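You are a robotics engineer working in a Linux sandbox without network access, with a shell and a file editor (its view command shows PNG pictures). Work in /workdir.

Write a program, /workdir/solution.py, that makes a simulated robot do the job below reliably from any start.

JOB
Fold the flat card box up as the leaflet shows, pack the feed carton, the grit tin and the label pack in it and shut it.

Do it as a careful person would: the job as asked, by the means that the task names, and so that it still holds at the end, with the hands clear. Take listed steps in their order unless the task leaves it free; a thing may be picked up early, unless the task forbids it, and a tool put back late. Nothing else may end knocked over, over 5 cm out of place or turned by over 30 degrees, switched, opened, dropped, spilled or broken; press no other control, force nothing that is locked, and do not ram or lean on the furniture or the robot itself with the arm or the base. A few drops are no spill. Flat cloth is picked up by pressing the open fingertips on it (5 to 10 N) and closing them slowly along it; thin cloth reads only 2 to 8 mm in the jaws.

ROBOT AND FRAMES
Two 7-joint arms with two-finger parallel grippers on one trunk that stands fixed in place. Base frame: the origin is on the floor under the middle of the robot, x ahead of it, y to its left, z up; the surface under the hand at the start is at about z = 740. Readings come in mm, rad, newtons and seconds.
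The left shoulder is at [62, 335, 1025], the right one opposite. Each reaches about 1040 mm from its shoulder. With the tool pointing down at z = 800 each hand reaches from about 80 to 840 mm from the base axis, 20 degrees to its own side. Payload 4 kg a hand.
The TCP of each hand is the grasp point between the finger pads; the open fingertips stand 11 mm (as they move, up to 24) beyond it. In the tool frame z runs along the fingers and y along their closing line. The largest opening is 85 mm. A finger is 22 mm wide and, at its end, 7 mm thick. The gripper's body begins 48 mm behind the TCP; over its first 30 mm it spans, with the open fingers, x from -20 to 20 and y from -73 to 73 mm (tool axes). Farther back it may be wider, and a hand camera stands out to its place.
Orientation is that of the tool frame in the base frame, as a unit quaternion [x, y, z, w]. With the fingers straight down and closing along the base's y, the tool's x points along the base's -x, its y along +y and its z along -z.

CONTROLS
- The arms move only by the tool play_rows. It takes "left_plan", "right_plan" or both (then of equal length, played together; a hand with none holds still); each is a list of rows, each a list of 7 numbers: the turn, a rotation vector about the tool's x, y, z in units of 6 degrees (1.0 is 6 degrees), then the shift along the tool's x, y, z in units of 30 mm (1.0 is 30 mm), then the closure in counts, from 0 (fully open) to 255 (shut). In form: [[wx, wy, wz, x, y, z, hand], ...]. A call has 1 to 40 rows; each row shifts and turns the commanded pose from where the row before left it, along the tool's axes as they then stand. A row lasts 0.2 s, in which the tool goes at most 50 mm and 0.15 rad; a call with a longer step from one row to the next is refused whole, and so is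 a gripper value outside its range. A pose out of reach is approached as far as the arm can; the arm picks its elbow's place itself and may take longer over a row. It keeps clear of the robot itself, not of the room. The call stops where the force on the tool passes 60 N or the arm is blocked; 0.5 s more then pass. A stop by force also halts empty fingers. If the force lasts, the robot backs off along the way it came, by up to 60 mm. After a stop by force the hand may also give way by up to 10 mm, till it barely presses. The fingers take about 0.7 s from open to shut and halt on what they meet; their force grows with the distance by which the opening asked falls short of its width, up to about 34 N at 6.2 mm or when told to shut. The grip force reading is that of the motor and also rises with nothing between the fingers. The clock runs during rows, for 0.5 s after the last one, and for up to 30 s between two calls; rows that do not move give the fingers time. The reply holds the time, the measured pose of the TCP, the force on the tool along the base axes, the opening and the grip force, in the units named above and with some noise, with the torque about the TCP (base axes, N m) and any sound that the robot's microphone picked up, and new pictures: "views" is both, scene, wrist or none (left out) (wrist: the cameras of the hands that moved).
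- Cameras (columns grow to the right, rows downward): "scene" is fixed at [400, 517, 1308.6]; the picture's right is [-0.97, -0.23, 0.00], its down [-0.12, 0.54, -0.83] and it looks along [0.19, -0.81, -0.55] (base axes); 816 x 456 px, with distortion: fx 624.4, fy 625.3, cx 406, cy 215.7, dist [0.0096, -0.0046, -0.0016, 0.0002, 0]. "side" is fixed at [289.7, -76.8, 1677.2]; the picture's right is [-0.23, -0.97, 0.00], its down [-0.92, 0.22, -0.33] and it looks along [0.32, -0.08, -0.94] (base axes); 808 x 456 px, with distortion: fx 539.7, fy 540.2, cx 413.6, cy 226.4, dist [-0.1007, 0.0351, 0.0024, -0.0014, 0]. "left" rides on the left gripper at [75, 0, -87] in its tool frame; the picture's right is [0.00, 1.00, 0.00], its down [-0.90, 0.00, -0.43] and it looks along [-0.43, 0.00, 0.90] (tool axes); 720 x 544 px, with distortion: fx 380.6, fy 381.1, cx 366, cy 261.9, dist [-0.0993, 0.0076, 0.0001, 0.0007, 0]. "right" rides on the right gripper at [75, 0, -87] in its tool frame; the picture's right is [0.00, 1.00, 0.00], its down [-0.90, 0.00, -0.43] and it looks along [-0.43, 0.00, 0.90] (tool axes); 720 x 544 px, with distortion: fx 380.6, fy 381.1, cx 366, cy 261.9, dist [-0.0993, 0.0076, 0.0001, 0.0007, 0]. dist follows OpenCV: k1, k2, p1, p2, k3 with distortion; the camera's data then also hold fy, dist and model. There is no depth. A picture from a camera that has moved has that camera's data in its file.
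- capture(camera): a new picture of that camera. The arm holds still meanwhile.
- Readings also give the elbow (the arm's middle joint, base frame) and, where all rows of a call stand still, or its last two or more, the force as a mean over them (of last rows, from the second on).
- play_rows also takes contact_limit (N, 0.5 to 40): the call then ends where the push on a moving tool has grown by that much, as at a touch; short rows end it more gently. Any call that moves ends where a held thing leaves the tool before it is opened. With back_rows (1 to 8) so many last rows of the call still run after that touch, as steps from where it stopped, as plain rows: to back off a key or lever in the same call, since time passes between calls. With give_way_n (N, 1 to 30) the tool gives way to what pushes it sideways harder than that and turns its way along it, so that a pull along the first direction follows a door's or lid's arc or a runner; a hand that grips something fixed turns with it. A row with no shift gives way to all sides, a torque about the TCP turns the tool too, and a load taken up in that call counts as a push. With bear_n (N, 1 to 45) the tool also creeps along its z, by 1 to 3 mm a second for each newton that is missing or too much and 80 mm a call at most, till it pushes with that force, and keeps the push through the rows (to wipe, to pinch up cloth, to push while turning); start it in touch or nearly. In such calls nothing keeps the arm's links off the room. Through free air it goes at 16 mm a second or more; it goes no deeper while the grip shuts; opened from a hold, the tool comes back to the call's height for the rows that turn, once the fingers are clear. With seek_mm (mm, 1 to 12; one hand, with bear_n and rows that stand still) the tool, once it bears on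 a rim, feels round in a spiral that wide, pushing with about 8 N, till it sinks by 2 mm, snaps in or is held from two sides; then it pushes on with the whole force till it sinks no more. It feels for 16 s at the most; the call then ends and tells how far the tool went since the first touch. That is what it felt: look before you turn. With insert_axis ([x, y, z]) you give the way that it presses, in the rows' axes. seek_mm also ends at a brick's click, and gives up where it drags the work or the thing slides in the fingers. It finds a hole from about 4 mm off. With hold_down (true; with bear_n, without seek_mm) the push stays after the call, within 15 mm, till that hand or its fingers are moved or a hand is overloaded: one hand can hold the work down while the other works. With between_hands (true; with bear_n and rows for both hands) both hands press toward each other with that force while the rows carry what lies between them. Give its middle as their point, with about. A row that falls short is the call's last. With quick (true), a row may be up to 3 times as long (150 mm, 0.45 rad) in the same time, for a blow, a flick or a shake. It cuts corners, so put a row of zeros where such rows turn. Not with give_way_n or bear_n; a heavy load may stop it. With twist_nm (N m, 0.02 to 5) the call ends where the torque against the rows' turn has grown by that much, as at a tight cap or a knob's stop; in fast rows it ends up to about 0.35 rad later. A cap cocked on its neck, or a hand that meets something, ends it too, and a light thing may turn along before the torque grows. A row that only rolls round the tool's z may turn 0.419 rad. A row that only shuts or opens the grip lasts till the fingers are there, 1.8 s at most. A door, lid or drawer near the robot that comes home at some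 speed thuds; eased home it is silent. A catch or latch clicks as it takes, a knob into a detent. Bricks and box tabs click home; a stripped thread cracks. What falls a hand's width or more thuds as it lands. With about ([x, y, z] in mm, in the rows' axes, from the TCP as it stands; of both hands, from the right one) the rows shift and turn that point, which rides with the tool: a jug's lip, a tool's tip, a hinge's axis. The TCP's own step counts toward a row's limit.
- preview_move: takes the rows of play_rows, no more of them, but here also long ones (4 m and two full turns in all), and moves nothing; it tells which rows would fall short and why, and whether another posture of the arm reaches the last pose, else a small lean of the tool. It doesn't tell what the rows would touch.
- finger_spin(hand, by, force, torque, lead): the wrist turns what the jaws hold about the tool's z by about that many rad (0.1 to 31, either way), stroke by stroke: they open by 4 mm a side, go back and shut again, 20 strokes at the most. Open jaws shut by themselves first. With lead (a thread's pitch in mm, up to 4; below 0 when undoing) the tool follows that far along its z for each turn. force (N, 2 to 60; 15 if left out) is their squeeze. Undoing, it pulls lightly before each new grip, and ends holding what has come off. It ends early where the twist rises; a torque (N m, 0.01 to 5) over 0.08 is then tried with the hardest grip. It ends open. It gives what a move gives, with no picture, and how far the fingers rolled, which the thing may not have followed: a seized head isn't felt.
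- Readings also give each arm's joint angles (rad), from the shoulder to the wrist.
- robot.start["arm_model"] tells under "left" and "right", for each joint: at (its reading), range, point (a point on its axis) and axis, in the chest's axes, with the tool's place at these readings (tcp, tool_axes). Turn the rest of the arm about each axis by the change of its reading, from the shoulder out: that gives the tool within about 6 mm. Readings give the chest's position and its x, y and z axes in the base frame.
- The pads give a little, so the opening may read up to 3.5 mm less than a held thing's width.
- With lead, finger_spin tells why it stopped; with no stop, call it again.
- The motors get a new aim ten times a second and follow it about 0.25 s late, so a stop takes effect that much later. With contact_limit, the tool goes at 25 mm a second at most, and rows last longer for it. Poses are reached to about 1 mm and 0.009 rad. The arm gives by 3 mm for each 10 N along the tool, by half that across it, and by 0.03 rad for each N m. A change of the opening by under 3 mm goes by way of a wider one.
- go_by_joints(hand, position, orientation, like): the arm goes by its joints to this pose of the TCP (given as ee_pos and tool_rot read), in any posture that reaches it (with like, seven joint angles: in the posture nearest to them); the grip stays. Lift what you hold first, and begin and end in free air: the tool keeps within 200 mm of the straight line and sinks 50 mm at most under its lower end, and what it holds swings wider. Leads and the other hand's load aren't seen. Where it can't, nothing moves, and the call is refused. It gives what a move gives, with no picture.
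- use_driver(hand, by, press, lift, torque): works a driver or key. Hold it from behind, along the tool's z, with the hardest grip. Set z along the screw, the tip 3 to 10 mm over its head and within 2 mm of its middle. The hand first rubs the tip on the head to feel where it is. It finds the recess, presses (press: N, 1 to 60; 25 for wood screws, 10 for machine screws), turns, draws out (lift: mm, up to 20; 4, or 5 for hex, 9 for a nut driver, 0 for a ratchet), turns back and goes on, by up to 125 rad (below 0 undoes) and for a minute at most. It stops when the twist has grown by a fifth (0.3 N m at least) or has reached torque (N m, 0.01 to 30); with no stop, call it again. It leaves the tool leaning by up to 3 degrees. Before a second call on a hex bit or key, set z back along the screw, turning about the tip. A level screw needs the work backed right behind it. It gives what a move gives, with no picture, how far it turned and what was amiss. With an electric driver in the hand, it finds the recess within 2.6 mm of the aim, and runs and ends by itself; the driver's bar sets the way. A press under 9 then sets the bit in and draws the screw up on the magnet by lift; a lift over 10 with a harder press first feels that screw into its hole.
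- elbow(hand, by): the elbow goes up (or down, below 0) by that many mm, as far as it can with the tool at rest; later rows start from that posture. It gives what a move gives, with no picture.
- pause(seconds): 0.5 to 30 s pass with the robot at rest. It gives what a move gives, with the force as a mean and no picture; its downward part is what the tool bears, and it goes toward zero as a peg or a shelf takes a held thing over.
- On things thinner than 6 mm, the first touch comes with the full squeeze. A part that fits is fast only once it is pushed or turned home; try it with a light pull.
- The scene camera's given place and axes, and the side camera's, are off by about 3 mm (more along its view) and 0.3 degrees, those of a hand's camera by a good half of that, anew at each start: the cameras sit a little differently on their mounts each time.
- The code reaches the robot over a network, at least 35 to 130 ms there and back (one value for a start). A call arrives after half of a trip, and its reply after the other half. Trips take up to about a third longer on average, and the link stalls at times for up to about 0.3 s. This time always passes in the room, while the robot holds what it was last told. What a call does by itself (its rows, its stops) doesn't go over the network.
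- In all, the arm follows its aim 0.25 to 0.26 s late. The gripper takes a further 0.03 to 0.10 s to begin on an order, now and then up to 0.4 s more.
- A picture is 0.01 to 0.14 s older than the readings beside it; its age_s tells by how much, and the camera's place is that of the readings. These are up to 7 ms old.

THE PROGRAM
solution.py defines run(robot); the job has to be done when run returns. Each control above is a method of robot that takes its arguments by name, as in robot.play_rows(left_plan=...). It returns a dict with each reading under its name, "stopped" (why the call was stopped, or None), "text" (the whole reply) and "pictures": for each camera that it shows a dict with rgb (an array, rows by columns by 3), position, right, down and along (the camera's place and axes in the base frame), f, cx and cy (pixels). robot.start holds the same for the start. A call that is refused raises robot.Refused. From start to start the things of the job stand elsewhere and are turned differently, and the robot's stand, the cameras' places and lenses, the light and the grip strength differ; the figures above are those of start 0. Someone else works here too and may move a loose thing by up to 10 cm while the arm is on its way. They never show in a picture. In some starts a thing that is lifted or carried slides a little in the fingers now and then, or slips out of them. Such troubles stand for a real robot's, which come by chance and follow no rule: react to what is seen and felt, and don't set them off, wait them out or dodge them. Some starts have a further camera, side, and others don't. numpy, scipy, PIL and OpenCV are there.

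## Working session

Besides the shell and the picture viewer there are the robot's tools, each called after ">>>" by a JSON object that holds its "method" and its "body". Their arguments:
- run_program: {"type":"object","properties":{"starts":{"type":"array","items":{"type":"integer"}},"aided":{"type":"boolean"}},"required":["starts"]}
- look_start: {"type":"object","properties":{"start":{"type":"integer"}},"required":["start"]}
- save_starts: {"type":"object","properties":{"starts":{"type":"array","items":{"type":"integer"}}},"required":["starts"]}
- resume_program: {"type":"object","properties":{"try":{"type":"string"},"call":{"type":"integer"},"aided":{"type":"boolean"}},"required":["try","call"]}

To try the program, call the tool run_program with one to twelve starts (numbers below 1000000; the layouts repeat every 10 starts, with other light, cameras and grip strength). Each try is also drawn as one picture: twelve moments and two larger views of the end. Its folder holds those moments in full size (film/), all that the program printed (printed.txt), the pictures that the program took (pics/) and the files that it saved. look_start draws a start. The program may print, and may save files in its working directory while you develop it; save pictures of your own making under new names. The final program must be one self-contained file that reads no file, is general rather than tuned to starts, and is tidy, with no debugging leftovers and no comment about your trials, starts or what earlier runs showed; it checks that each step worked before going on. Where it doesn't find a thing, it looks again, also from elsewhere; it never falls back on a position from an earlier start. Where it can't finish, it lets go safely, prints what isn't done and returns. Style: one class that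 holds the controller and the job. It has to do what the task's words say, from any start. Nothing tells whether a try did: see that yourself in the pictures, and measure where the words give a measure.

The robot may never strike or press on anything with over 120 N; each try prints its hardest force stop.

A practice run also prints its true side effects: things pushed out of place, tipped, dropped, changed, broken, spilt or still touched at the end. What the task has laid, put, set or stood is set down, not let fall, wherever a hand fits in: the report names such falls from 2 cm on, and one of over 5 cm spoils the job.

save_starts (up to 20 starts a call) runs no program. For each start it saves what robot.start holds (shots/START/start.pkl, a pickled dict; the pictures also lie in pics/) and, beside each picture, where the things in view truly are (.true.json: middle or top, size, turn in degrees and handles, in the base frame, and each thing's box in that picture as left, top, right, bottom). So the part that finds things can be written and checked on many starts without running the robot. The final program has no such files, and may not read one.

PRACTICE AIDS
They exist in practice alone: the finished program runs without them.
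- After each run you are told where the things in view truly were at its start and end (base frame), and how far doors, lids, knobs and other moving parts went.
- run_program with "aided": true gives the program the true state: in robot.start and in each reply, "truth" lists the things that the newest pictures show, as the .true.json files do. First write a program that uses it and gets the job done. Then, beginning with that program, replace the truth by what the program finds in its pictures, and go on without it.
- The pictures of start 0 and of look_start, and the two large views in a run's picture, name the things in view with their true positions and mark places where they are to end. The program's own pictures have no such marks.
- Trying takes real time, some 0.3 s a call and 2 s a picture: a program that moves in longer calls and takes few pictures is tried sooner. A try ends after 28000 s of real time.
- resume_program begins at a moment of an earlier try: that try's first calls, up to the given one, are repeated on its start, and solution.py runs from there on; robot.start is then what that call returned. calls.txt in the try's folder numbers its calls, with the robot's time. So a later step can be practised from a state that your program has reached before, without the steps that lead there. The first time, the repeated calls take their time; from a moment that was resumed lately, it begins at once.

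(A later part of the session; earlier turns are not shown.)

View /tmp/o.png

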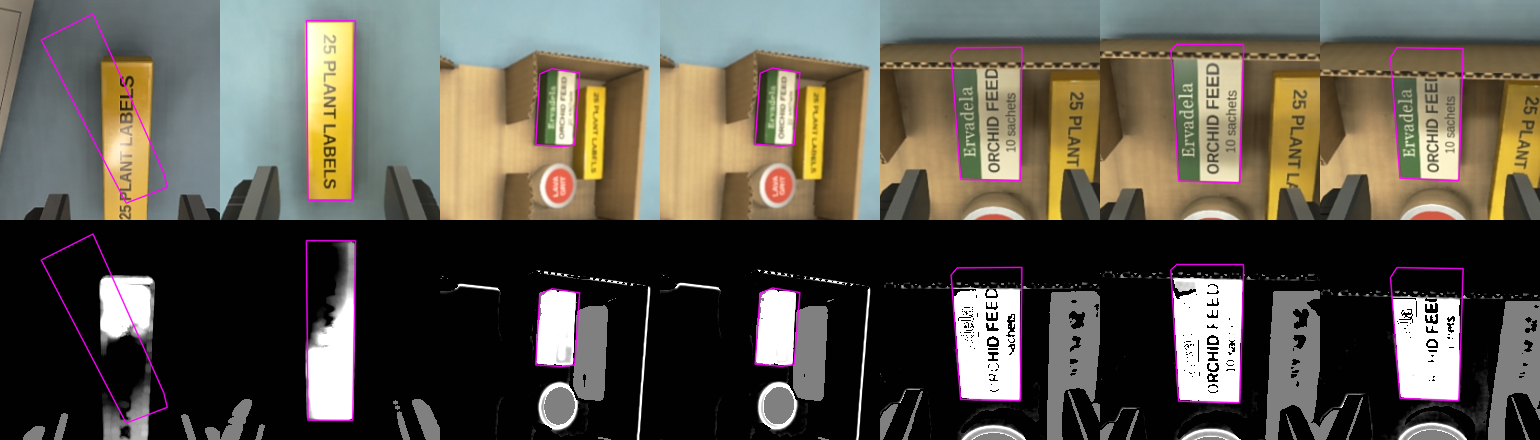

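```bash
cd /workdir; F='s/fw=90\/[0-9]* wt=[0-9\/]* iw=[0-9\/]*//; s/ fl\[[^]]*\] y-*0 t0//; s/ns=.*nbe=[0-9\/]*//; s/fs=.*fbe=[0-9\/]*//'; awk '$1>=238 && $1<=262' runs/053_start3/log.txt | cut -c1-175 | sed "$F" | grep -v "retreat\|travel . tip\[ *-6[0-9]\|truth"; echo; awk '$1>=176 && $1<=200' runs/053_start1/log.txt | sed "$F"| cut -c1-175 | grep -v "retreat\|travel . tip\[ *-6[0-9]"; echo;  awk '$1>=210 && $1<=252' runs/053_start6/log.txt | sed "$F"| cut -c1-175 | grep -v "retreat\|travel . tip\[ *-6[0-9]"; echo;  awk '$1>=81 && $1<=91' runs/053_start9/log.txt | sed "$F"| cut -c1-175
```

```text
239 look r ('flap',) True q1.00 [ 535.4 -156.5  196. ]  err -1.4 -0.9 yaw 0.0  fl=60/59  nw=96/93 fs=90/90 ffe=90/90 fbe
239 end [ 535.4 -156.5  196. ]  err -1.4 -0.9 yaw 0.0  fl=60/59  nw=96/93  fw=95/95
239 ===== packing the label pack 551s
240   let_go l tip[  1.1 157.6  23.2] d[ 1.  -1.9  0. ] F[ 0.8  1.1 -0.7] g0.2
242 look r () True q1.00 [ 535.7 -155.4  196.1]  err -2.0 -1.2 yaw 0.1  fl=60/59  nw=96/93  
242 locate label pack False q-1.00 [ 535.7 -155.4    3.    16.1] ([797.0, -161.0, 749.0], 92.0, 0) [0. 0. 3.]
242 grasp Grasp(hand='right', spin=180, pitch=0, roll=16)
243   travel r tip[230.4  67.3  87.4] d[ 0.6 -3.4  1.3] F[ 0.  -0.4  0.3] g41.5
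244 locate label pack True q1.00 [ 795.6 -161.5    0.   -87.6] ([797.0, -161.0, 749.0], 92.0, 0) [247.9  78.    0. ]
245   pick_up r tip[238.2  76.9  34.8] d[-2.2  0.8 -1.3] F[-0.5 -0.   1.1] g41.5
246    ! stopped in row 1 (right hand): the force on the tool changed by as much as was asked; the commanded pose now lies on the row's line, as far along as the tool go
246   pick_up r tip[245.6  79.2  25.4] d[-2.4  1.2 16.2] F[-0.1 -0.3  2.1] g41.5
246 RETREAT <run_path>.Setback: the fingers came down on something
251 look r () True q1.00 [ 535.6 -155.4  196.1]  err -2.1 -1.2 yaw 0.1  fl=59/59  nw=96/93  
251 locate label pack False q-1.00 [ 535.6 -155.4    3.    16.1] ([775.0, -204.0, 749.0], 94.0, 0) [0. 0. 3.]
251 grasp Grasp(hand='right', spin=180, pitch=0, roll=12)
252   travel r tip[230.   72.7  87.9] d[-1.8 -1.3  2.3] F[-0.1 -0.1 -1.1] g42.2
253 locate label pack True q1.00 [ 772.8 -204.2    0.   -85.7] ([775.0, -204.0, 749.0], 94.0, 0) [214.3 112.8   0. ]
253 grasp Grasp(hand='right', spin=180, pitch=0, roll=4)
254   travel r tip[208.  111.2  82.3] d[-0.9 -0.3 -0.9] F[ 0.2 -0.2  0.2] g42.2
255 locate label pack True q1.00 [ 772.7 -204.7    0.   -85.8] ([775.0, -204.0, 749.0], 94.0, 0) [214.  113.3   0. ]
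256   pick_up r tip[211.7 113.9  30.7] d[-0.5  1.1 -0.6] F[-1.1 -0.6 -0.5] g42.2
257   pick_up r tip[215.4 114.3   3. ] d[ 1.4  1.1 -0.4] F[-0.5 -0.  -0.8] g42.2
258   pick_up r tip[215.3 113.2   3.4] d[1.1 0.  0.4] F[1.  0.1 0. ] g30.1
259   pick_up r tip[215.6 113.2   2.3] d[ 1.4 -0.  -0.1] F[-0.3  0.2  0. ] g26.6
260   set_down r tip[154.3  75.1  60.3] d[-0.7  0.3 -2.4] F[ 0.4  0.3 -0.3] g26.6
262   set_down r tip[ 16.5 -15.   65.2] d[-0.5  0.   0.1] F[ 0.9 -0.6  0.3] g26.6

176 look l ('near wing',) True q0.99 [520.7 -42.    0.3]  err 0.7 -1.0 yaw 0.3    fw=96/95
177   travel l tip[-137.3  211.5   20.5] d[-2.3  1.4 -1.2] F[0.1 0.3 0. ] g0.0 oF[-4.2 -0.8 35.6]
178   lift_edge l tip[-134.2  210.1    1.2] d[-0.2 -0.   1. ] F[-1.9 -0.3  5.4] g0.0 oF[-3.5  0.2 34.6]
179   lift_edge l tip[-128.8  209.6    1. ] d[-8.3 -0.5  0.9] F[-12.   -0.2   9.2] g0.0 oF[-3.  -0.9 34.8]
180   lift_edge l tip[-127.7  210.     0.8] d[-9.8 -0.1  0.7] F[-14.6  -1.4   8.8] g0.0 oF[-1.1  0.7 34.3]
181   lift_edge l tip[-113.2  210.6   30.1] d[-8.5  0.5  0.3] F[-13.9   0.3   8. ] g0.0 oF[ 0.2  0.4 33.1]
182   lift_edge l tip[-133.9  210.7   28.4] d[ 1.   0.6 -1.5] F[-0.5 -0.3  0.3] g0.0 oF[ 0.2  1.2 33.5]
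184 look l ('near wing',) True q1.00 [521.2 -42.   -0.4]  err 0.2 -0.0 yaw -0.4   nw=6/19  fw=96/95
184 RETREAT <run_path>.Setback: it lies too flat
185   let_go r tip[ -1.2 159.6  23.5] d[-0.4 -0.6  0.4] F[-0.1  0.1 -0.6] g0.0
189 place wings None
190 look r () True q0.97 [520.8 -42.6  -0.5]  err -0.2 0.4 yaw -0.5   nw=6/19  fw=96/95
191   travel r tip[ -2.  158.3  21.3] d[-2.1 -1.6  0.7] F[ 0.  -0.1  0.7] g0.0
192   hold r tip[ -0.9 159.4   4.4] d[-1.  -0.5  0.8] F[-2.2  1.   1.7] g0.0
193   bear r tip[ -0.4 159.5   3.7] d[-0.5 -0.5  3.1] F[-2.4 -1.5  7.7] g0.0
194   bear r tip[ -0.5 159.4   3.3] d[ 1.3  5.6 15.5] F[-2.6  0.9 22.4] g0.0
195   bear r tip[ -0.4 159.4   3.1] d[ 3.5  7.4 21.7] F[-2.9  1.3 29. ] g0.0
196   bear r tip[ -0.4 159.4   3.2] d[ 5.8  7.9 25.3] F[-1.8  0.8 33.5] g0.0
197 look l ('near wing',) True q1.00 [521.5 -43.   -0.5]  err 0.5 -1.0 yaw -0.5   nw=33/19  fw=96/95
198   travel l tip[-135.5  209.7   32.9] d[ 0.4 -0.3 -0.1] F[-0.8  0.2  0.5] g0.0 oF[-2.6  1.6 34.4]
199   overbend l tip[-59.3 209.8  12.5] d[-0.8 -0.2  1.5] F[-2.1  0.1  3. ] g0.0 oF[-1.9  0.9 34.3]

210   bear l tip[  0.6 162.4   2.6] d[ 0.3  8.6 24. ] F[-3.7  0.7 29.2] g0.0
211   bear l tip[  0.5 162.4   2.7] d[ 3.4  9.4 27.5] F[-2.6  2.7 31.2] g0.0
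212   bear l tip[  0.5 162.4   2.6] d[ 5.5  8.5 29.8] F[-0.2  1.  34.8] g0.0
213 look r ('far wing',) True q1.00 [540.9  56.1 191.2]  err -1.3 0.7 yaw 0.2   
214   travel r tip[134.2 210.9  21.9] d[-0.8  0.9  0.2] F[-0.5 -0.6  0. ] g0.2 oF[-1.1 -0.8 36.4]
215   lift_edge r tip[133.5 210.7   0.9] d[-0.5  0.7  0.7] F[-0.9  1.  -0.1] g0.2 oF[-1.2  0.2 36. ]
216   lift_edge r tip[134.9 210.6   0.9] d[1.  0.7 2.2] F[-0.   0.6  2. ] g0.2 oF[ 0.3 -1.4 37.1]
217   lift_edge r tip[134.9 210.7   0.8] d[0.9 0.7 3.6] F[-0.7  1.   5.2] g0.2 oF[-0.2  0.1 35.9]
218   lift_edge r tip[128.8 211.1   2.4] d[8.2 1.2 5.2] F[13.1 -0.8 -0.2] g0.2 oF[-1.7 -1.2 36.4]
219   lift_edge r tip[128.7 211.1   1.9] d[9.8 1.2 4.7] F[13.9 -0.1 -0.1] g0.2 oF[-1.4 -0.3 37.4]
220   lift_edge r tip[110.3 211.1  34.6] d[4.7 1.  4.8] F[7.3 0.3 3.7] g0.2 oF[-3.3 -1.3 37.2]
221   lift_edge r tip[136.2 209.   29.8] d[ 1.2 -1.  -0. ] F[ 0.1 -0.3 -0.4] g0.2 oF[-3.3 -0.5 38.4]
223 look r ('far wing',) True q1.00 [541.   55.9 190.8]  err -1.2 0.9 yaw -0.2    fw=14/24
223 RETREAT <run_path>.Setback: it lies too flat
224   let_go l tip[  1.3 163.3  24.1] d[0.6 0.2 1.3] F[-0.2 -0.4  0.3] g0.0
228 place wings None
229 look l () True q1.00 [541.6  54.8 190.7]  err -0.8 2.1 yaw -0.3    fw=17/24
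230   travel l tip[  0.2 158.7  21.6] d[ 0.2 -1.3  0.9] F[ 0.2 -0.5 -0.2] g0.0
231   hold l tip[  0.2 159.4   4.5] d[ 0.2 -0.7  0.8] F[0.6 0.2 0.7] g0.0
232   bear l tip[ -0.  159.7   4.2] d[-0.  -0.4  3.5] F[ 0.3 -0.7  3.4] g0.0
233   bear l tip[  0.2 159.9   3. ] d[-0.1  5.9 16.8] F[-3.6 -0.9 20.1] g0.0
234   bear l tip[  0.1 159.9   2.9] d[ 2.8  9.4 24.3] F[-2.1  2.3 26.2] g0.0
235   bear l tip[  0.1 159.8   2.8] d[ 4.5  9.5 28.7] F[-0.5  1.2 34. ] g0.0
236 look r ('far wing',) True q1.00 [541.3  55.6 190.7]  err -1.0 1.3 yaw -0.3    fw=37/24
237   travel r tip[136.1 209.1  33.3] d[ 0.6 -0.9  0.3] F[0.1 0.4 0.4] g0.2 oF[-1.6  2.  32.1]
238   overbend r tip[ 59.6 209.8  13.2] d[ 1.  -0.2  2.2] F[2.6 0.2 2.3] g0.2 oF[-1.3  1.2 32.9]
240   overbend r tip[124.6 210.3  20.5] d[ 1.   0.3 -0.4] F[-0.1  0.3 -0.2] g0.2 oF[-1.4  1.8 32.4]
241   travel r tip[-70.1 250.7 192.1] d[-2.2  0.6 -2.9] F[-0.3  0.3  0.6] g0.2 oF[-0.8  0.6 33. ]
242 look r ('far wing',) True q0.99 [541.4  55.6 190.7]  err -0.9 1.3 yaw -0.3    fw=95/93
242 end [541.4  55.6 190.7]  err -0.9 1.3 yaw -0.3    fw=95/93
242 ===== folding the near wing 484s
242 place wings None
243 look r ('near wing',) True q0.99 [541.4  55.5 190.7]  err -0.8 1.4 yaw -0.3    fw=94/93
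244   travel r tip[-137.   206.8   26. ] d[-2.1 -3.2  4.3] F[ 0.4  0.4 -0.3] g0.2 oF[-0.7  1.2 33.2]
245   lift_edge r tip[-132.1  212.9    0.5] d[1.9 2.9 0.3] F[-2.7  2.2  8.5] g0.2 oF[-0.4  1.6 33.3]
246   lift_edge r tip[-127.9  212.6    0.4] d[-7.4  2.5  0.3] F[-15.5  -0.2  14.3] g0.2 oF[-1.1  1.1 32.7]
247   lift_edge r tip[-113.8  214.    26.8] d[-7.4  3.9 -3.8] F[-16.    0.5   8. ] g0.2 oF[ 3.2  1.7 31.4]
248   lift_edge r tip[-132.   213.5   26.5] d[ 2.9  3.5 -4.2] F[-0.4  0.7  0.5] g0.2 oF[ 3.   0.7 31.8]
250 look r ('near wing',) True q0.99 [541.3  56.7 191.8]  err -0.8 0.1 yaw -0.2   nw=9/16  fw=94/93
250 RETREAT <run_path>.Setback: it lies too flat
251   let_go l tip[  1.5 161.6  24.9] d[1.2 0.7 2. ] F[ 1.1  0.1 -0.2] g0.0

81 look l ('inner wall',) True q0.99 [529.7 -13.5 168.1]  err -0.4 -0.4 yaw 0.1 ns=87/86 nfe=81/81 fs=85/84 ffe=81/81
82   travel l tip[  -0.6 -191.1   21.8] d[-0.6 -0.5  0.2] F[ 0.6 -1.  -0.3] g0.2 oF[-0.9 -2.8 37.8]
83   lift_edge l tip[  -0.1 -189.3    0.3] d[-0.1  0.3  0.2] F[-1.2  0.5  0. ] g0.2 oF[-0.3 -2.5 39.2]
84   lift_edge l tip[   0.3 -189.1    0.2] d[0.3 0.4 1.6] F[-1.7 -0.6  3.7] g0.2 oF[-0.2 -2.3 38.5]
85   lift_edge l tip[   0.6 -184.8    0.1] d[ 0.5 -9.   1.5] F[  0.1 -11.2   3.7] g0.2 oF[ 0.3 -2.4 39.4]
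86   lift_edge l tip[   0.7 -184.6    0.1] d[  0.7 -12.1   1.5] F[ -0.8 -14.5   4.3] g0.2 oF[ 0.  -2.8 39.3]
87   lift_edge l tip[   0.4 -167.4   37. ] d[ 0.4 -9.6  3.4] F[ -2.5 -12.4   8.3] g0.2 oF[-0.3  0.2 40.2]
88   lift_edge l tip[   0.  -190.6   34.1] d[ 0.  -0.1  0.5] F[-0.2  0.2 -0.2] g0.2 oF[-1.1  0.3 40.6]
89   travel l tip[ -68.4 -169.7  195.6] d[-0.5  0.4  0.6] F[-0.6 -0.3  0.2] g0.2 oF[ 0.2  1.4 39.2]
90 look l ('inner wall',) True q1.00 [529.7 -15.2 168. ]  err -0.4 -0.7 yaw 0.0 iw=14/11 ns=87/86 nfe=81/81 fs=84/84 ffe=81/81
90 RETREAT <run_path>.Setback: it lies too flat
91   let_go r tip[ 0.2 44.3 26.4] d[ 0.2 -0.6  0.5] F[-0.   0.3  1.3] g0.0
```

```bash
cd /workdir; for s in 9 4; do awk '/===== raising the lid/{p=1} p' runs/053_start$s/log.txt | sed 's/fw=9[0-9]\/[0-9]* wt=[0-9\/]* iw=[0-9\/]*//; s/ns=.*//; s/ d\[[^]]*\]//' | cut -c1-150| awk '/truth/{printf " | %s %s %s %s %s %s %s",$3,$4,$5,$6,$7,$8,$9; next} {printf "\n%s",$0}' | grep -v "travel . tip\[ *-6[0-9]"; done; echo; for s in 0 1 2 3 4 5 6 8 9; do echo -n "$s: "; grep -c "pinch_low" runs/053_start$s/log.txt | tr '\n' ' ';  grep -A1 "heard: click" runs/053_start$s/log.txt | sed 's/ d\[[^]]*\]//; s/oF.*//' | tr '\n' ' '; echo; done
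```

```text
302 ===== raising the lid 612s
302 place lid None
303 look l () True q0.99 [529.1 -17.5 167.9]  err -1.0 -0.3 yaw -0.1  fl=59/58 
304   travel l tip[  0.  -64.5  73.3] F[-0.1  0.9 -0.3] g0.0
305   hold l tip[ -0.2 -64.4  56.7] F[-0.1 -1.1  0.8] g0.0
306   bear l tip[ -0.2 -64.4  56.4] F[-0.7 -0.5  5. ] g0.0
307   bear l tip[ -0.2 -64.3  55.2] F[-2.8  0.5 22.2] g0.0
308 look r ('back wall', 'flap') True q1.00 [529.6 -17.  167.8]  err -0.6 -0.9 yaw -0.2  fl=59/58 
309   travel r tip[ -0.9 301.1  78.2] F[-0.7  0.1 -0.3] g30.2 oF[-2.8  0.6 21. ]
310   raise_lid r tip[ -1.  263.2  16.8] F[ 0.1  0.4 -0.1] g30.2 oF[-0.8  1.2 18.8] | b=None l=-0.0 f=58.2 fl[0.6 0.9 1.6] y0
312   raise_lid r tip[ -1.1 263.5  16.8] F[-0.2  1.5 -0.8] g2.6 oF[-0.5  0.6 19.8] | b=None l=0.0 f=59.1 fl[0.6 0.9 1.6] y0
314   raise_lid r tip[ -0.6  96.  199.8] F[ 2.2  0.8 -0.5] g2.6 oF[-0.4  1.1 19.5] | b=None l=10.8 f=29.5 fl[ 0.4 -0.1 2.6]
317   raise_lid r tip[ -0.2 196.  149.1] F[-1.1 -0.1  0.3] g2.6 oF[-1.4  1.  20. ] | b=None l=2.4 f=53.1 fl[ 0.4 -0.1 1.6]
319   raise_lid r tip[ -0.5 196.2 149.7] F[0.4 0.1 0.4] g30.1 oF[ 0.6  0.9 19.3] | b=None l=1.1 f=53.3 fl[ 0.4 -0.1 0.6]
321   raise_lid r tip[  0.1 186.6 219. ] F[ 1.   0.2 -0.6] g30.1 oF[-0.6  1.  20.1] | b=None l=0.2 f=53.3 fl[ 0.4 -0.1 0.6]
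324 look r ('back wall',) True q0.99 [530.3 -16.5 168. ]  err 0.2 -0.5 yaw -0.0  bw=34/-0 fl=58/53 
324 end [530.3 -16.5 168. ]  err 0.2 -0.5 yaw -0.0  bw=34/-0 fl=58/53 
324 ===== shutting the lid 649s
325   travel r tip[ -1.1 279.3  44.8] F[ 0.7 -0.   0.8] g0.1 oF[-0.3  0.4 20.5]
326   swing_lid_over r tip[  0.5  -5.5 108.9] F[1.6 0.2 0.2] g0.1 oF[-1.   0.1 19.6] | b=90.6 l=53.7 f=53.3 fl[-0.2 0.5 1.6] y0
328   swing_lid_over l tip[  -0.7 -100.4   66.3] F[-0.  -0.2 -0.6] g0.0 | b=90.6 l=53.5 f=53.3 fl[-0.4 -0.5 0.6] y0
330   swing_lid_over r tip[  0.3 -13.9  99.4] F[-0.3 -0.3  1.1] g0.1 | b=90.6 l=60.8 f=53.3 fl[ 0.4 -1.7 0.6]
332   tuck_flap l tip[ -0.2 -90.2 150.7] F[ 0.2  0.7 -0.2] g41.3 | b=90.6 l=61.0 f=53.3 fl[ 0.4 -1.7 0.6]
334   tuck_flap l tip[ -0.9 -51.2 104.9] F[0.4 0.2 1. ] g41.3 | b=90.6 l=61.2 f=53.3 fl[ 0.4 -1.7 0.6]
336   tuck_flap r tip[-0.5 91.4 40.6] F[-0.4 -1.1 -0.5] g0.1 | b=90.6 l=61.4 f=53.3 fl[ 0.4 -1.7 0.6]
338   tuck_flap r tip[ 0.3 74.7 34.5] F[ 0.1  0.2 -0.3] g0.1 | b=90.6 l=61.5 f=53.3 fl[ 0.4 -1.7 0.6]
340   work l tip[ -0.2 -37.1  95.4] F[-1.3 -2.2  1. ] g26.0 | b=87.2 l=65.7 f=119.0 fl[ 0.4 -1.7 0.6]
342   work l tip[ -0.8 -45.8  68.9] F[ 0.9 -2.4  0.7] g26.3 | b=87.9 l=78.5 f=109.0 fl[ 0.4 -1.7 0.6]
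344   work l tip[ -0.6 -56.6  65.6] F[-0.1  1.3  0.5] g49.6 | b=86.5 l=80.2 f=93.1 fl[ 0.5 -5.8 0.6]
346   work l tip[ -0.7 -56.7  60.7] F[ 0.4 -0.5  0.9] g49.6 | b=86.5 l=83.2 f=92.4 fl[ 0.5 -5.8 0.6]
348   work l tip[ -0.7 -56.9  53.7] F[-0.6  0.5  0.8] g49.0 | b=87.0 l=87.3 f=90.8 fl[ 0.5 -5.8 0.6]
350   work l tip[ -0.5 -56.9  50.9] F[-0.3  0.3  2. ] g47.3 | b=87.8 l=88.8 f=90.3 fl[ 0.5 -5.8 0.6]
352   tuck_flap l tip[ -1.3 -56.3  94. ] F[-0.  -0.1 -0.3] g65.3 | b=87.1 l=88.9 f=89.9 fl[ 0.5 -5.8 0.6]
354   tuck_flap r tip[  0.8 129.6 150.3] F[-0.1 -0.7 -0.5] g0.1 | b=None l=88.9 f=89.9 fl[ 0.5 -5.8 0.6]
358 look l ('back wall+lid', 'lid') True q1.00 [531.5 -11.2 168.4]  err -0.5 0.3 yaw 0.4  bw=88/87 l=90/89 fl=90/90 
358 end [531.5 -11.2 168.4]  err -0.5 0.3 yaw 0.4  bw=88/87 l=90/89 fl=90/90 

283 ===== raising the lid 584s
283 place lid None
284 look r () True q0.98 [540.4 -81.4  -0. ]  err -0.6 0.6 yaw -0.0  fl=59/58 
285   travel r tip[  0.1 -64.4  73.1] F[ 0.5 -0.6 -1.1] g0.1
286   hold r tip[ -0.2 -64.6  57.4] F[-0.4 -0.4  3.4] g0.1
287   bear r tip[ -0.3 -64.7  55.8] F[-2.3  2.5 20.1] g0.1
288 look l ('back wall', 'flap') True q1.00 [541.  -82.7  -0. ]  err -0.0 -0.7 yaw -0.0  fl=58/58 
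289   travel l tip[  0.8 301.7  76.9] F[ 0.2  0.8 -0.5] g29.8 oF[-0.4  1.  21. ]
290   raise_lid l tip[  1.3 265.5  16. ] F[ 0.1 -0.3  0.5] g29.8 oF[-2.   0.9 21.6] | b=None l=-0.0 f=58.5 fl[0. 0.7 1.9] y0
292   raise_lid l tip[  1.1 264.4  16.5] F[-0.1 -1.5  1. ] g3.0 oF[-1.8  1.  21.2] | b=None l=-0.0 f=57.5 fl[0. 0.7 1.9] y0
294   raise_lid l tip[  0.5  98.5 200.8] F[2.  0.6 0.6] g3.0 oF[-1.3  0.2 20.6] | b=None l=10.8 f=29.0 fl[0. 0.7 2.9] y0
297   raise_lid l tip[  0.4 199.4 147.5] F[-1.9  0.5 -0.1] g2.9 oF[-0.   0.1 20.2] | b=None l=2.3 f=53.3 fl[0. 0.7 1.9] y0
299   raise_lid l tip[  0.1 199.5 148.2] F[0.8 0.2 0.5] g29.9 oF[-0.8  1.  20.7] | b=None l=1.0 f=53.5 fl[0. 0.7 0.9] y0
301   raise_lid l tip[  0.3 189.1 218.8] F[-0.7 -0.7 -1. ] g29.9 oF[-1.2  0.8 20.9] | b=None l=0.3 f=53.5 fl[0. 0.7 0.9] y0
304 look l ('back wall',) True q1.00 [541.  -83.3   0.1]  err -0.0 -1.3 yaw 0.1  bw=33/-1 fl=56/54 
304 end [541.  -83.3   0.1]  err -0.0 -1.3 yaw 0.1  bw=33/-1 fl=56/54 
304 ===== shutting the lid 621s
305   travel l tip[  0.9 280.3  44.6] F[-0.3  0.1  0.3] g0.0 oF[-0.3  1.2 20.7]
306   swing_lid_over l tip[  1.5  -5.6 110.7] F[0.6 1.6 1. ] g0.0 oF[-0.6 -0.4 19.8] | b=90.6 l=53.2 f=53.5 fl[0. 1.3 1.9] y-0
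308   swing_lid_over r tip[   1.3 -100.7   66.9] F[ 0.3 -0.  -0.7] g0.1 | b=90.6 l=53.2 f=53.5 fl[0. 0.3 0.9] y-0
310   swing_lid_over l tip[  0.5 -12.9 101.3] F[0.  0.8 1. ] g0.0 | b=90.6 l=60.2 f=53.5 fl[ 0. -0.7 0.9]
312   tuck_flap r tip[  1.3 -90.5 150.3] F[0.  0.  0.2] g42.3 | b=90.5 l=60.5 f=53.5 fl[ 0. -0.7 0.9]
314   tuck_flap r tip[  1.2 -50.8 105. ] F[-1.   0.7  1. ] g42.3 | b=90.6 l=61.5 f=53.5 fl[ 0. -0.7 0.9]
316   tuck_flap l tip[-0.8 92.1 40.7] F[0.3 0.3 0.8] g0.0 | b=90.5 l=61.5 f=53.5 fl[ 0. -0.7 0.9]
318   tuck_flap l tip[ 0.1 75.2 34.8] F[-1.9 -0.3 -0.3] g0.0 | b=90.5 l=61.5 f=53.5 fl[ 0. -0.7 0.9]
320   work r tip[  1.8 -37.1  95.7] F[ 0.8 -2.9  1.4] g26.3 | b=87.5 l=65.5 f=117.7 fl[ 1. -0.7 0.9]
322    ! stopped in row 9 (right hand): the held thing left the tool; the commanded pose is now the measured one
323   work r tip[ -1.  -45.6  67.9] F[ 0.1 -0.8  1.7] g26.2 | b=87.5 l=79.8 f=107.1 fl[ 0. -0.7 0.9]
324   work r tip[ -1.  -45.6  67.9] F[ 0.1 -0.8  1.7] g26.2 | b=87.5 l=79.8 f=107.0 fl[ 0. -0.7 0.9]
326   work r tip[ -0.8 -56.5  64.6] F[0.2 0.1 0.7] g50.1 | b=86.4 l=81.2 f=92.8 fl[ 0. -3.7 0.9]
328   work r tip[ -0.1 -56.6  59. ] F[0.3 1.  1.4] g50.1 | b=86.7 l=84.3 f=92.1 fl[ 0. -3.7 0.9]
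330   work r tip[ -0.2 -57.   52.6] F[ 0.4  1.5 -0.3] g47.9 | b=87.5 l=87.8 f=90.9 fl[ 0. -3.7 0.9]
332   work r tip[ -0.2 -57.2  49. ] F[ 0.1 -0.6  0.9] g47.9 | b=87.6 l=90.0 f=89.3 fl[ 0. -3.7 0.9]
334   tuck_flap r tip[ -1.7 -56.1  91.2] F[-1.4  0.1 -0.3] g65.1 | b=87.6 l=90.1 f=89.2 fl[ 0. -3.7 0.9]
336   tuck_flap l tip[ -0.8 128.4 150.8] F[0.3 0.1 0.8] g0.0 | b=None l=90.1 f=89.2 fl[ 0. -3.7 0.9]
340 look r ('back wall+lid', 'lid') True q1.00 [540.6 -86.5  -0.6]  err -0.4 0.5 yaw -0.6  bw=88/88 l=90/90 fl=90/89 
340 end [540.6 -86.5  -0.6]  err -0.4 0.5 yaw -0.6  bw=88/88 l=90/90 fl=90/89 

0: 0 135    ! heard: click, click 135   press_tabs r tip[  5.7 -67.5  19.3] F[-1.7 -0.4 29.4] g9.6  
1: 0 117    ! heard: click, click 117   press_tabs r tip[  6.6 -65.8  19.2] F[-4.6 -0.2 31.1] g9.5  
2: 3 172    ! heard: click, click 172   press_tabs l tip[  6.3 -69.9  16.8] F[-6.3 -6.6 32.2] g9.9  
3: 0 152    ! heard: click, click 152   press_tabs l tip[  4.7 -62.7  18.7] F[-6.1 -5.  35.9] g10.1  
4: 0 128    ! heard: click, click 128   press_tabs r tip[  6.1 -66.4  20.1] F[-1.6 -0.7 23.8] g9.7  
5: 3 169    ! heard: click, click 169   press_tabs r tip[  6.1 -67.1  20.6] F[-5.2 -0.8 45.3] g9.6  
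6: 4 174    ! heard: click, click 174   press_tabs l tip[  7.8 -72.8  19.3] F[-1.1 -8.4 31. ] g10.2  
8: 3 155    ! heard: click, click 155   press_tabs l tip[  6.6 -68.2  19.5] F[-5.1 -3.5 25.5] g9.5  
9: 0 150    ! heard: click, click 150   press_tabs l tip[  6.9 -67.7  19.1] F[-7.5 -4.3 35.5] g10.2  
```

```bash
cd /workdir; for s in 2 5 6 8 4; do echo "== $s"; awk '/===== locking/{p=1} /===== folding the near back/{p=0} p' runs/053_start$s/log.txt | grep "press_tabs\|pinch_low\|truth\|look\|roll" | sed 's/ d\[[^]]*\]//; s/oF.*//; s/press_tabs//; s/ns=.*//' | cut -c1-110| awk '/truth/{printf " | %s %s %s%s %s",$4,$5,$6,$7,$8; next} {printf "\n%s",$0}' | awk 'NR<5 || /look|pinch|roll/ || NR%2==0' ; done 2>&1 | cut -c1-125 | head -90
```

```text
== 2

107 look l ('front wall',) True q0.99 [549.2 -71.5 198. ]  err 0.1 0.5 yaw -0.0 wt=6/6 iw=76/76 
114 look l ('front wall',) True q0.94 [550.1 -72.4 197.8]  err -0.1 0.4 yaw -0.2 fw=26/26 wt=6/6 iw=77/76 
116   roll_over l tip[  1.  -91.2  43. ] F[ 0.3  0.2 -0.1] g84.9 
117   roll_over l tip[ -0.7 -46.3  63.2] F[ 2.8 -2.7 -1.1] g85.0 
118   roll_over l tip[ -0.4 -61.7  36.4] F[-2.1 -5.2 11.2] g23.5 
119   roll_over l tip[ -0.5 -63.7  35.9] F[0.5 4.4 7.9] g20.4 
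120    l tip[  3.5 -65.4  29.7] F[-4.9 -1.1 11.8] g16.9  | w=40.8 i=123.7 fl[0.1 -0.4
124    l tip[  4.2 -67.7  26.8] F[-2.  -2.4  8.7] g11.9  | w=52.2 i=122.0 fl[0.1 -0.4
128    l tip[  5.1 -68.   23.1] F[-1.6 -3.1 13.5] g11.3  | w=55.1 i=120.8 fl[0.1 -0.4
132    l tip[  4.8 -68.3  21.6] F[-5.6 -6.1 24. ] g10.9  | w=57.2 i=119.3 fl[0.1 -0.4
136    l tip[  4.8 -68.1  20.2] F[-4.9 -6.8 33. ] g11.1  | w=69.4 i=107.5 fl[0.1 -0.4
140    l tip[  4.6 -68.   19. ] F[-5.5 -7.8 41. ] g11.1  | w=70.0 i=106.9 fl[0.1 -0.4
144    l tip[  3.3 -66.8  20.2] F[-0.2  2.5  2.3] g19.7  | w=55.9 i=112.1 fl[0.1 -0.4
148   pinch_low l tip[ -1.2 -57.8  11.6] F[ 0.6  1.5 -1.9] g34.3  | w=47.2 i=98.7 fl[0.1 -0.4
150   pinch_low l tip[ -1.2 -69.8  14.5] F[ 1.7  8.5 -5.4] g9.2  | w=58.7 i=120.7 fl[0.4 -1.3
152   pinch_low l tip[  0.9 -67.6  21.8] F[-0.   1.8 -0.4] g14.5  | w=53.5 i=115.6 fl[-0.6-1.7 1.
156    l tip[  6.3 -69.9  21.5] F[-1.6 -1.5 -0.2] g9.6  | w=59.0 i=120.3 fl[-0.6-1.7 1.
160    l tip[  6.3 -69.9  21.6] F[-3.1 -1.6  3.7] g9.6  | w=59.9 i=119.6 fl[0.4 -1.3
164    l tip[  6.5 -69.9  20.8] F[-2.3 -3.5 13.3] g9.6  | w=60.6 i=118.9 fl[0.4 -1.3
168    l tip[  6.7 -69.7  19.4] F[-4.7 -5.4 24.3] g9.6  | w=63.3 i=116.4 fl[0.4 -1.3
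172    l tip[  6.3 -69.9  16.8] F[-6.3 -6.6 32.2] g9.9  | w=80.6 i=99.8 fl[0.4 -1.3
176    l tip[  5.9 -69.4  29. ] F[ 1.1 -0.7 -0.3] g19.9  | w=79.0 i=100.0 fl[0.4 -1.3
180 look l ('front wall',) True q0.99 [549.9 -72.1 197.9]  err -0.4 1.0 yaw -0.1 fw=92/90 wt=85/79 iw=95/100 
== 5

98 look r ('front wall',) True q0.99 [532.1 -66.6 353.8]  err 0.2 -0.6 yaw -0.2 wt=6/3 iw=74/76 
106 look r ('front wall',) True q0.98 [532.1 -65.7 353.7]  err -0.8 -0.8 yaw -0.3 fw=27/27 wt=6/3 iw=74/77 
108   roll_over r tip[ -0.1 -91.6  44.2] F[ 0.  -0.1  0. ] g85.0 
109   roll_over r tip[ -0.7 -45.2  63.4] F[ 1.5 -3.6 -1. ] g85.0 
113   roll_over r tip[ -0.7 -58.5  35.1] F[-1.4  3.8 11.4] g22.3 
113   roll_over r tip[ -0.7 -58.5  35.1] F[-1.4  3.8 11.4] g22.3 
114   roll_over r tip[ -0.2 -62.   34. ] F[-0.1  8.3 10.5] g15.9 
117    r tip[  4.8 -64.8  23. ] F[-1.9  3.8  2.3] g10.4  | w=55.3 i=122.9 fl[1.62.9 0.9]
123    r tip[  5.2 -66.7  23.1] F[-3.  -1.1  2.2] g10.7  | w=55.8 i=120.9 fl[1.80.9 0.9]
127    r tip[  5.4 -66.3  22.7] F[-4.2 -0.1 12.1] g10.7  | w=56.7 i=120.3 fl[1.80.9 0.9]
131    r tip[  5.6 -66.8  21.2] F[-5.5 -2.2 24.4] g10.2  | w=59.9 i=117.8 fl[1.80.9 0.9]
135    r tip[  5.5 -66.4  20.1] F[-4.5 -3.8 34.4] g10.2  | w=69.7 i=108.5 fl[1.80.9 0.9]
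139    r tip[  5.1 -66.6  19. ] F[-6.8 -3.7 49. ] g10.2  | w=69.8 i=108.4 fl[1.80.9 0.9]
143    r tip[  5.2 -67.4  30.5] F[-0.7  1.8  0.8] g19.8  | w=56.4 i=113.2 fl[1.80.9 0.9]
145   pinch_low r tip[ -1.6 -56.1  11.8] F[0.6 0.9 0.3] g33.6  | w=47.5 i=99.9 fl[1.80.9 0.9]
147   pinch_low r tip[ -1.3 -67.1  14. ] F[ 1.8 11.5  0.8] g9.1  | w=58.5 i=120.8 fl[1.80.9 0.9]
149   pinch_low r tip[ -0.6 -65.6  22.9] F[ 0.6  3.1 -1.4] g14.5  | w=53.6 i=116.8 fl[1.80.9 0.9]
151    r tip[  6.2 -66.3  24.1] F[-0.4  1.5  1.3] g14.5  | w=55.0 i=118.7 fl[1.80.9 0.9]
155    r tip[  6.1 -67.   23.2] F[2.9 1.2 4.3] g9.1  | w=59.1 i=120.3 fl[1.80.9 0.9]
159    r tip[  6.  -67.   23.1] F[-0.3 -0.8 15.9] g9.1  | w=59.8 i=119.6 fl[1.80.9 0.9]
163    r tip[  6.1 -66.9  23. ] F[-3.1  0.6 29.1] g9.1  | w=60.8 i=118.7 fl[1.80.9 0.9]
167    r tip[  6.2 -67.   21.5] F[-3.4 -2.  40.8] g9.6  | w=73.3 i=106.9 fl[1.80.9 0.9]
171    r tip[  5.3 -67.3  20.8] F[-0.5  0.6  0.3] g19.4  | w=79.2 i=99.8 fl[1.71.9 0.9]
177 look r ('front wall',) True q0.98 [533.6 -64.5 353.4]  err -0.3 -0.6 yaw -0.6 fw=90/90 wt=85/79 iw=95/100 
== 6

94 look l ('front wall',) True q1.00 [538.5  52.8 192.4]  err -0.7 1.0 yaw 0.4 wt=6/3 iw=74/76 
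102 look l ('front wall',) True q0.99 [538.3  51.7 192.4]  err -1.0 1.1 yaw 0.4 fw=24/24 wt=6/3 iw=74/77 
104   roll_over l tip[  0.4 -92.6  45.3] F[-0.1 -0.5 -0.3] g85.3 
105   roll_over l tip[  1.7 -46.2  63.6] F[-0.8 -6.5 -1.3] g85.5 
106   roll_over l tip[  1.4 -61.7  32.7] F[-0.4 -4.9  7. ] g24.4 
107   roll_over l tip[  1.7 -64.8  32.3] F[0.5 3.9 7.7] g18.3 
108    l tip[  6.  -66.1  27.7] F[-2.8 -0.5  8.7] g16.1  | w=44.2 i=122.9 fl[1. -1.1
112    l tip[  6.4 -68.6  25.4] F[-1.  -1.9  4.2] g11.1  | w=54.3 i=121.5 fl[1. -1.1
116    l tip[  6.5 -68.6  22.5] F[-2.4 -4.5 14.5] g10.9  | w=56.4 i=120.3 fl[1. -1.1
120    l tip[  5.9 -68.7  20.9] F[-1.7 -3.3 27.1] g10.6  | w=61.3 i=116.4 fl[1. -1.1
124    l tip[  6.  -68.7  19.4] F[-4.6 -5.9 37.7] g10.8  | w=69.8 i=108.0 fl[1. -1.1
128    l tip[  5.9 -68.7  18.6] F[-6.4 -5.3 48.9] g10.4  | w=70.0 i=107.8 fl[2. -0.9
135    l tip[  5.7 -68.4  18.6] F[-7.8 -4.5 49.9] g22.4  | w=66.8 i=98.4 fl[1.9 -5.
142    l tip[  5.3 -68.8  31.7] F[-0.4 -1.7 -1. ] g20.8  | w=48.7 i=109.8 fl[2.1 -6.
144   pinch_low l tip[  0.3 -61.   15.6] F[-0.1 -4.2  2.7] g34.7  | w=44.8 i=99.3 fl[2.1 -6.
149   pinch_low l tip[  0.  -75.7  13.9] F[ 2.1 -2.9 -0.7] g9.1  | w=58.7 i=120.7 fl[3.5 -7.7
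150   pinch_low l tip[  0.  -75.7  13.9] F[ 2.1 -2.9 -0.7] g9.1  | w=58.7 i=120.7 fl[3.5 -7.7
152   pinch_low l tip[  0.  -71.8  20. ] F[-0.2 -7.4 -1.9] g14.8  | w=52.3 i=117.4 fl[3.3 -6.7
158    l tip[  7.2 -71.   26. ] F[-1.7 -6.   4.5] g14.8  | w=51.0 i=118.8 fl[5. -5.3
162    l tip[  7.4 -73.   25.3] F[-1.3 -7.7  5.5] g9.8  | w=58.2 i=120.2 fl[5. -5.3
166    l tip[  8.  -73.1  22.8] F[-3.5 -8.2 14.3] g9.8  | w=59.9 i=119.3 fl[5. -5.3
170    l tip[  7.8 -73.1  21.5] F[-1.3 -8.7 22.6] g9.8  | w=63.9 i=115.8 fl[4.8 -4.4
174    l tip[  7.8 -72.8  19.3] F[-1.1 -8.4 31. ] g10.2  | w=80.2 i=100.2 fl[4.8 -4.4
178    l tip[  5.6 -68.5  31.3] F[ 0.5 -0.3 -0.9] g20.1  | w=77.8 i=101.2 fl[4.8 -4.4
182 look l ('front wall',) True q0.99 [541.5  55.2 191.9]  err -0.9 1.7 yaw -0.1 fw=89/90 wt=85/78 iw=95/101 
== 8

94 look l ('front wall',) True q1.00 [543.4 -12.6 178.1]  err -0.7 -0.4 yaw 0.1 wt=6/3 iw=75/77 
103 look l ('front wall',) True q0.87 [543.2 -13.  178. ]  err -0.8 -0.0 yaw 0.0 fw=26/26 wt=6/3 iw=75/77 
105   roll_over l tip[ -0.  -91.5  45.3] F[-0.4  0.  -0.3] g85.0 
106   roll_over l tip[  0.3 -44.9  63.5] F[-0.3 -3.2 -1.9] g85.2 
107   roll_over l tip[  0.9 -59.5  39. ] F[-2.1 -0.  13.3] g25.9 
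108   roll_over l tip[  0.8 -61.8  38.7] F[ 0.   6.6 13. ] g21.5 
109    l tip[  5.7 -64.4  29.1] F[-1.9 -0.7 11.4] g16.7  | w=42.1 i=123.4 fl[0.80. 0.9]
113    l tip[  5.9 -66.9  25.9] F[-1.7 -0.8  6.1] g11.0  | w=54.5 i=121.2 fl[0.80. 0.9]
117    l tip[  6.1 -67.   22.8] F[-2.1 -0.4 13.7] g10.9  | w=56.3 i=120.5 fl[0.80. 0.9]
121    l tip[  5.5 -67.1  21.4] F[-5.8 -1.7 24.5] g10.3  | w=59.6 i=118.2 fl[0.80. 0.9]
```

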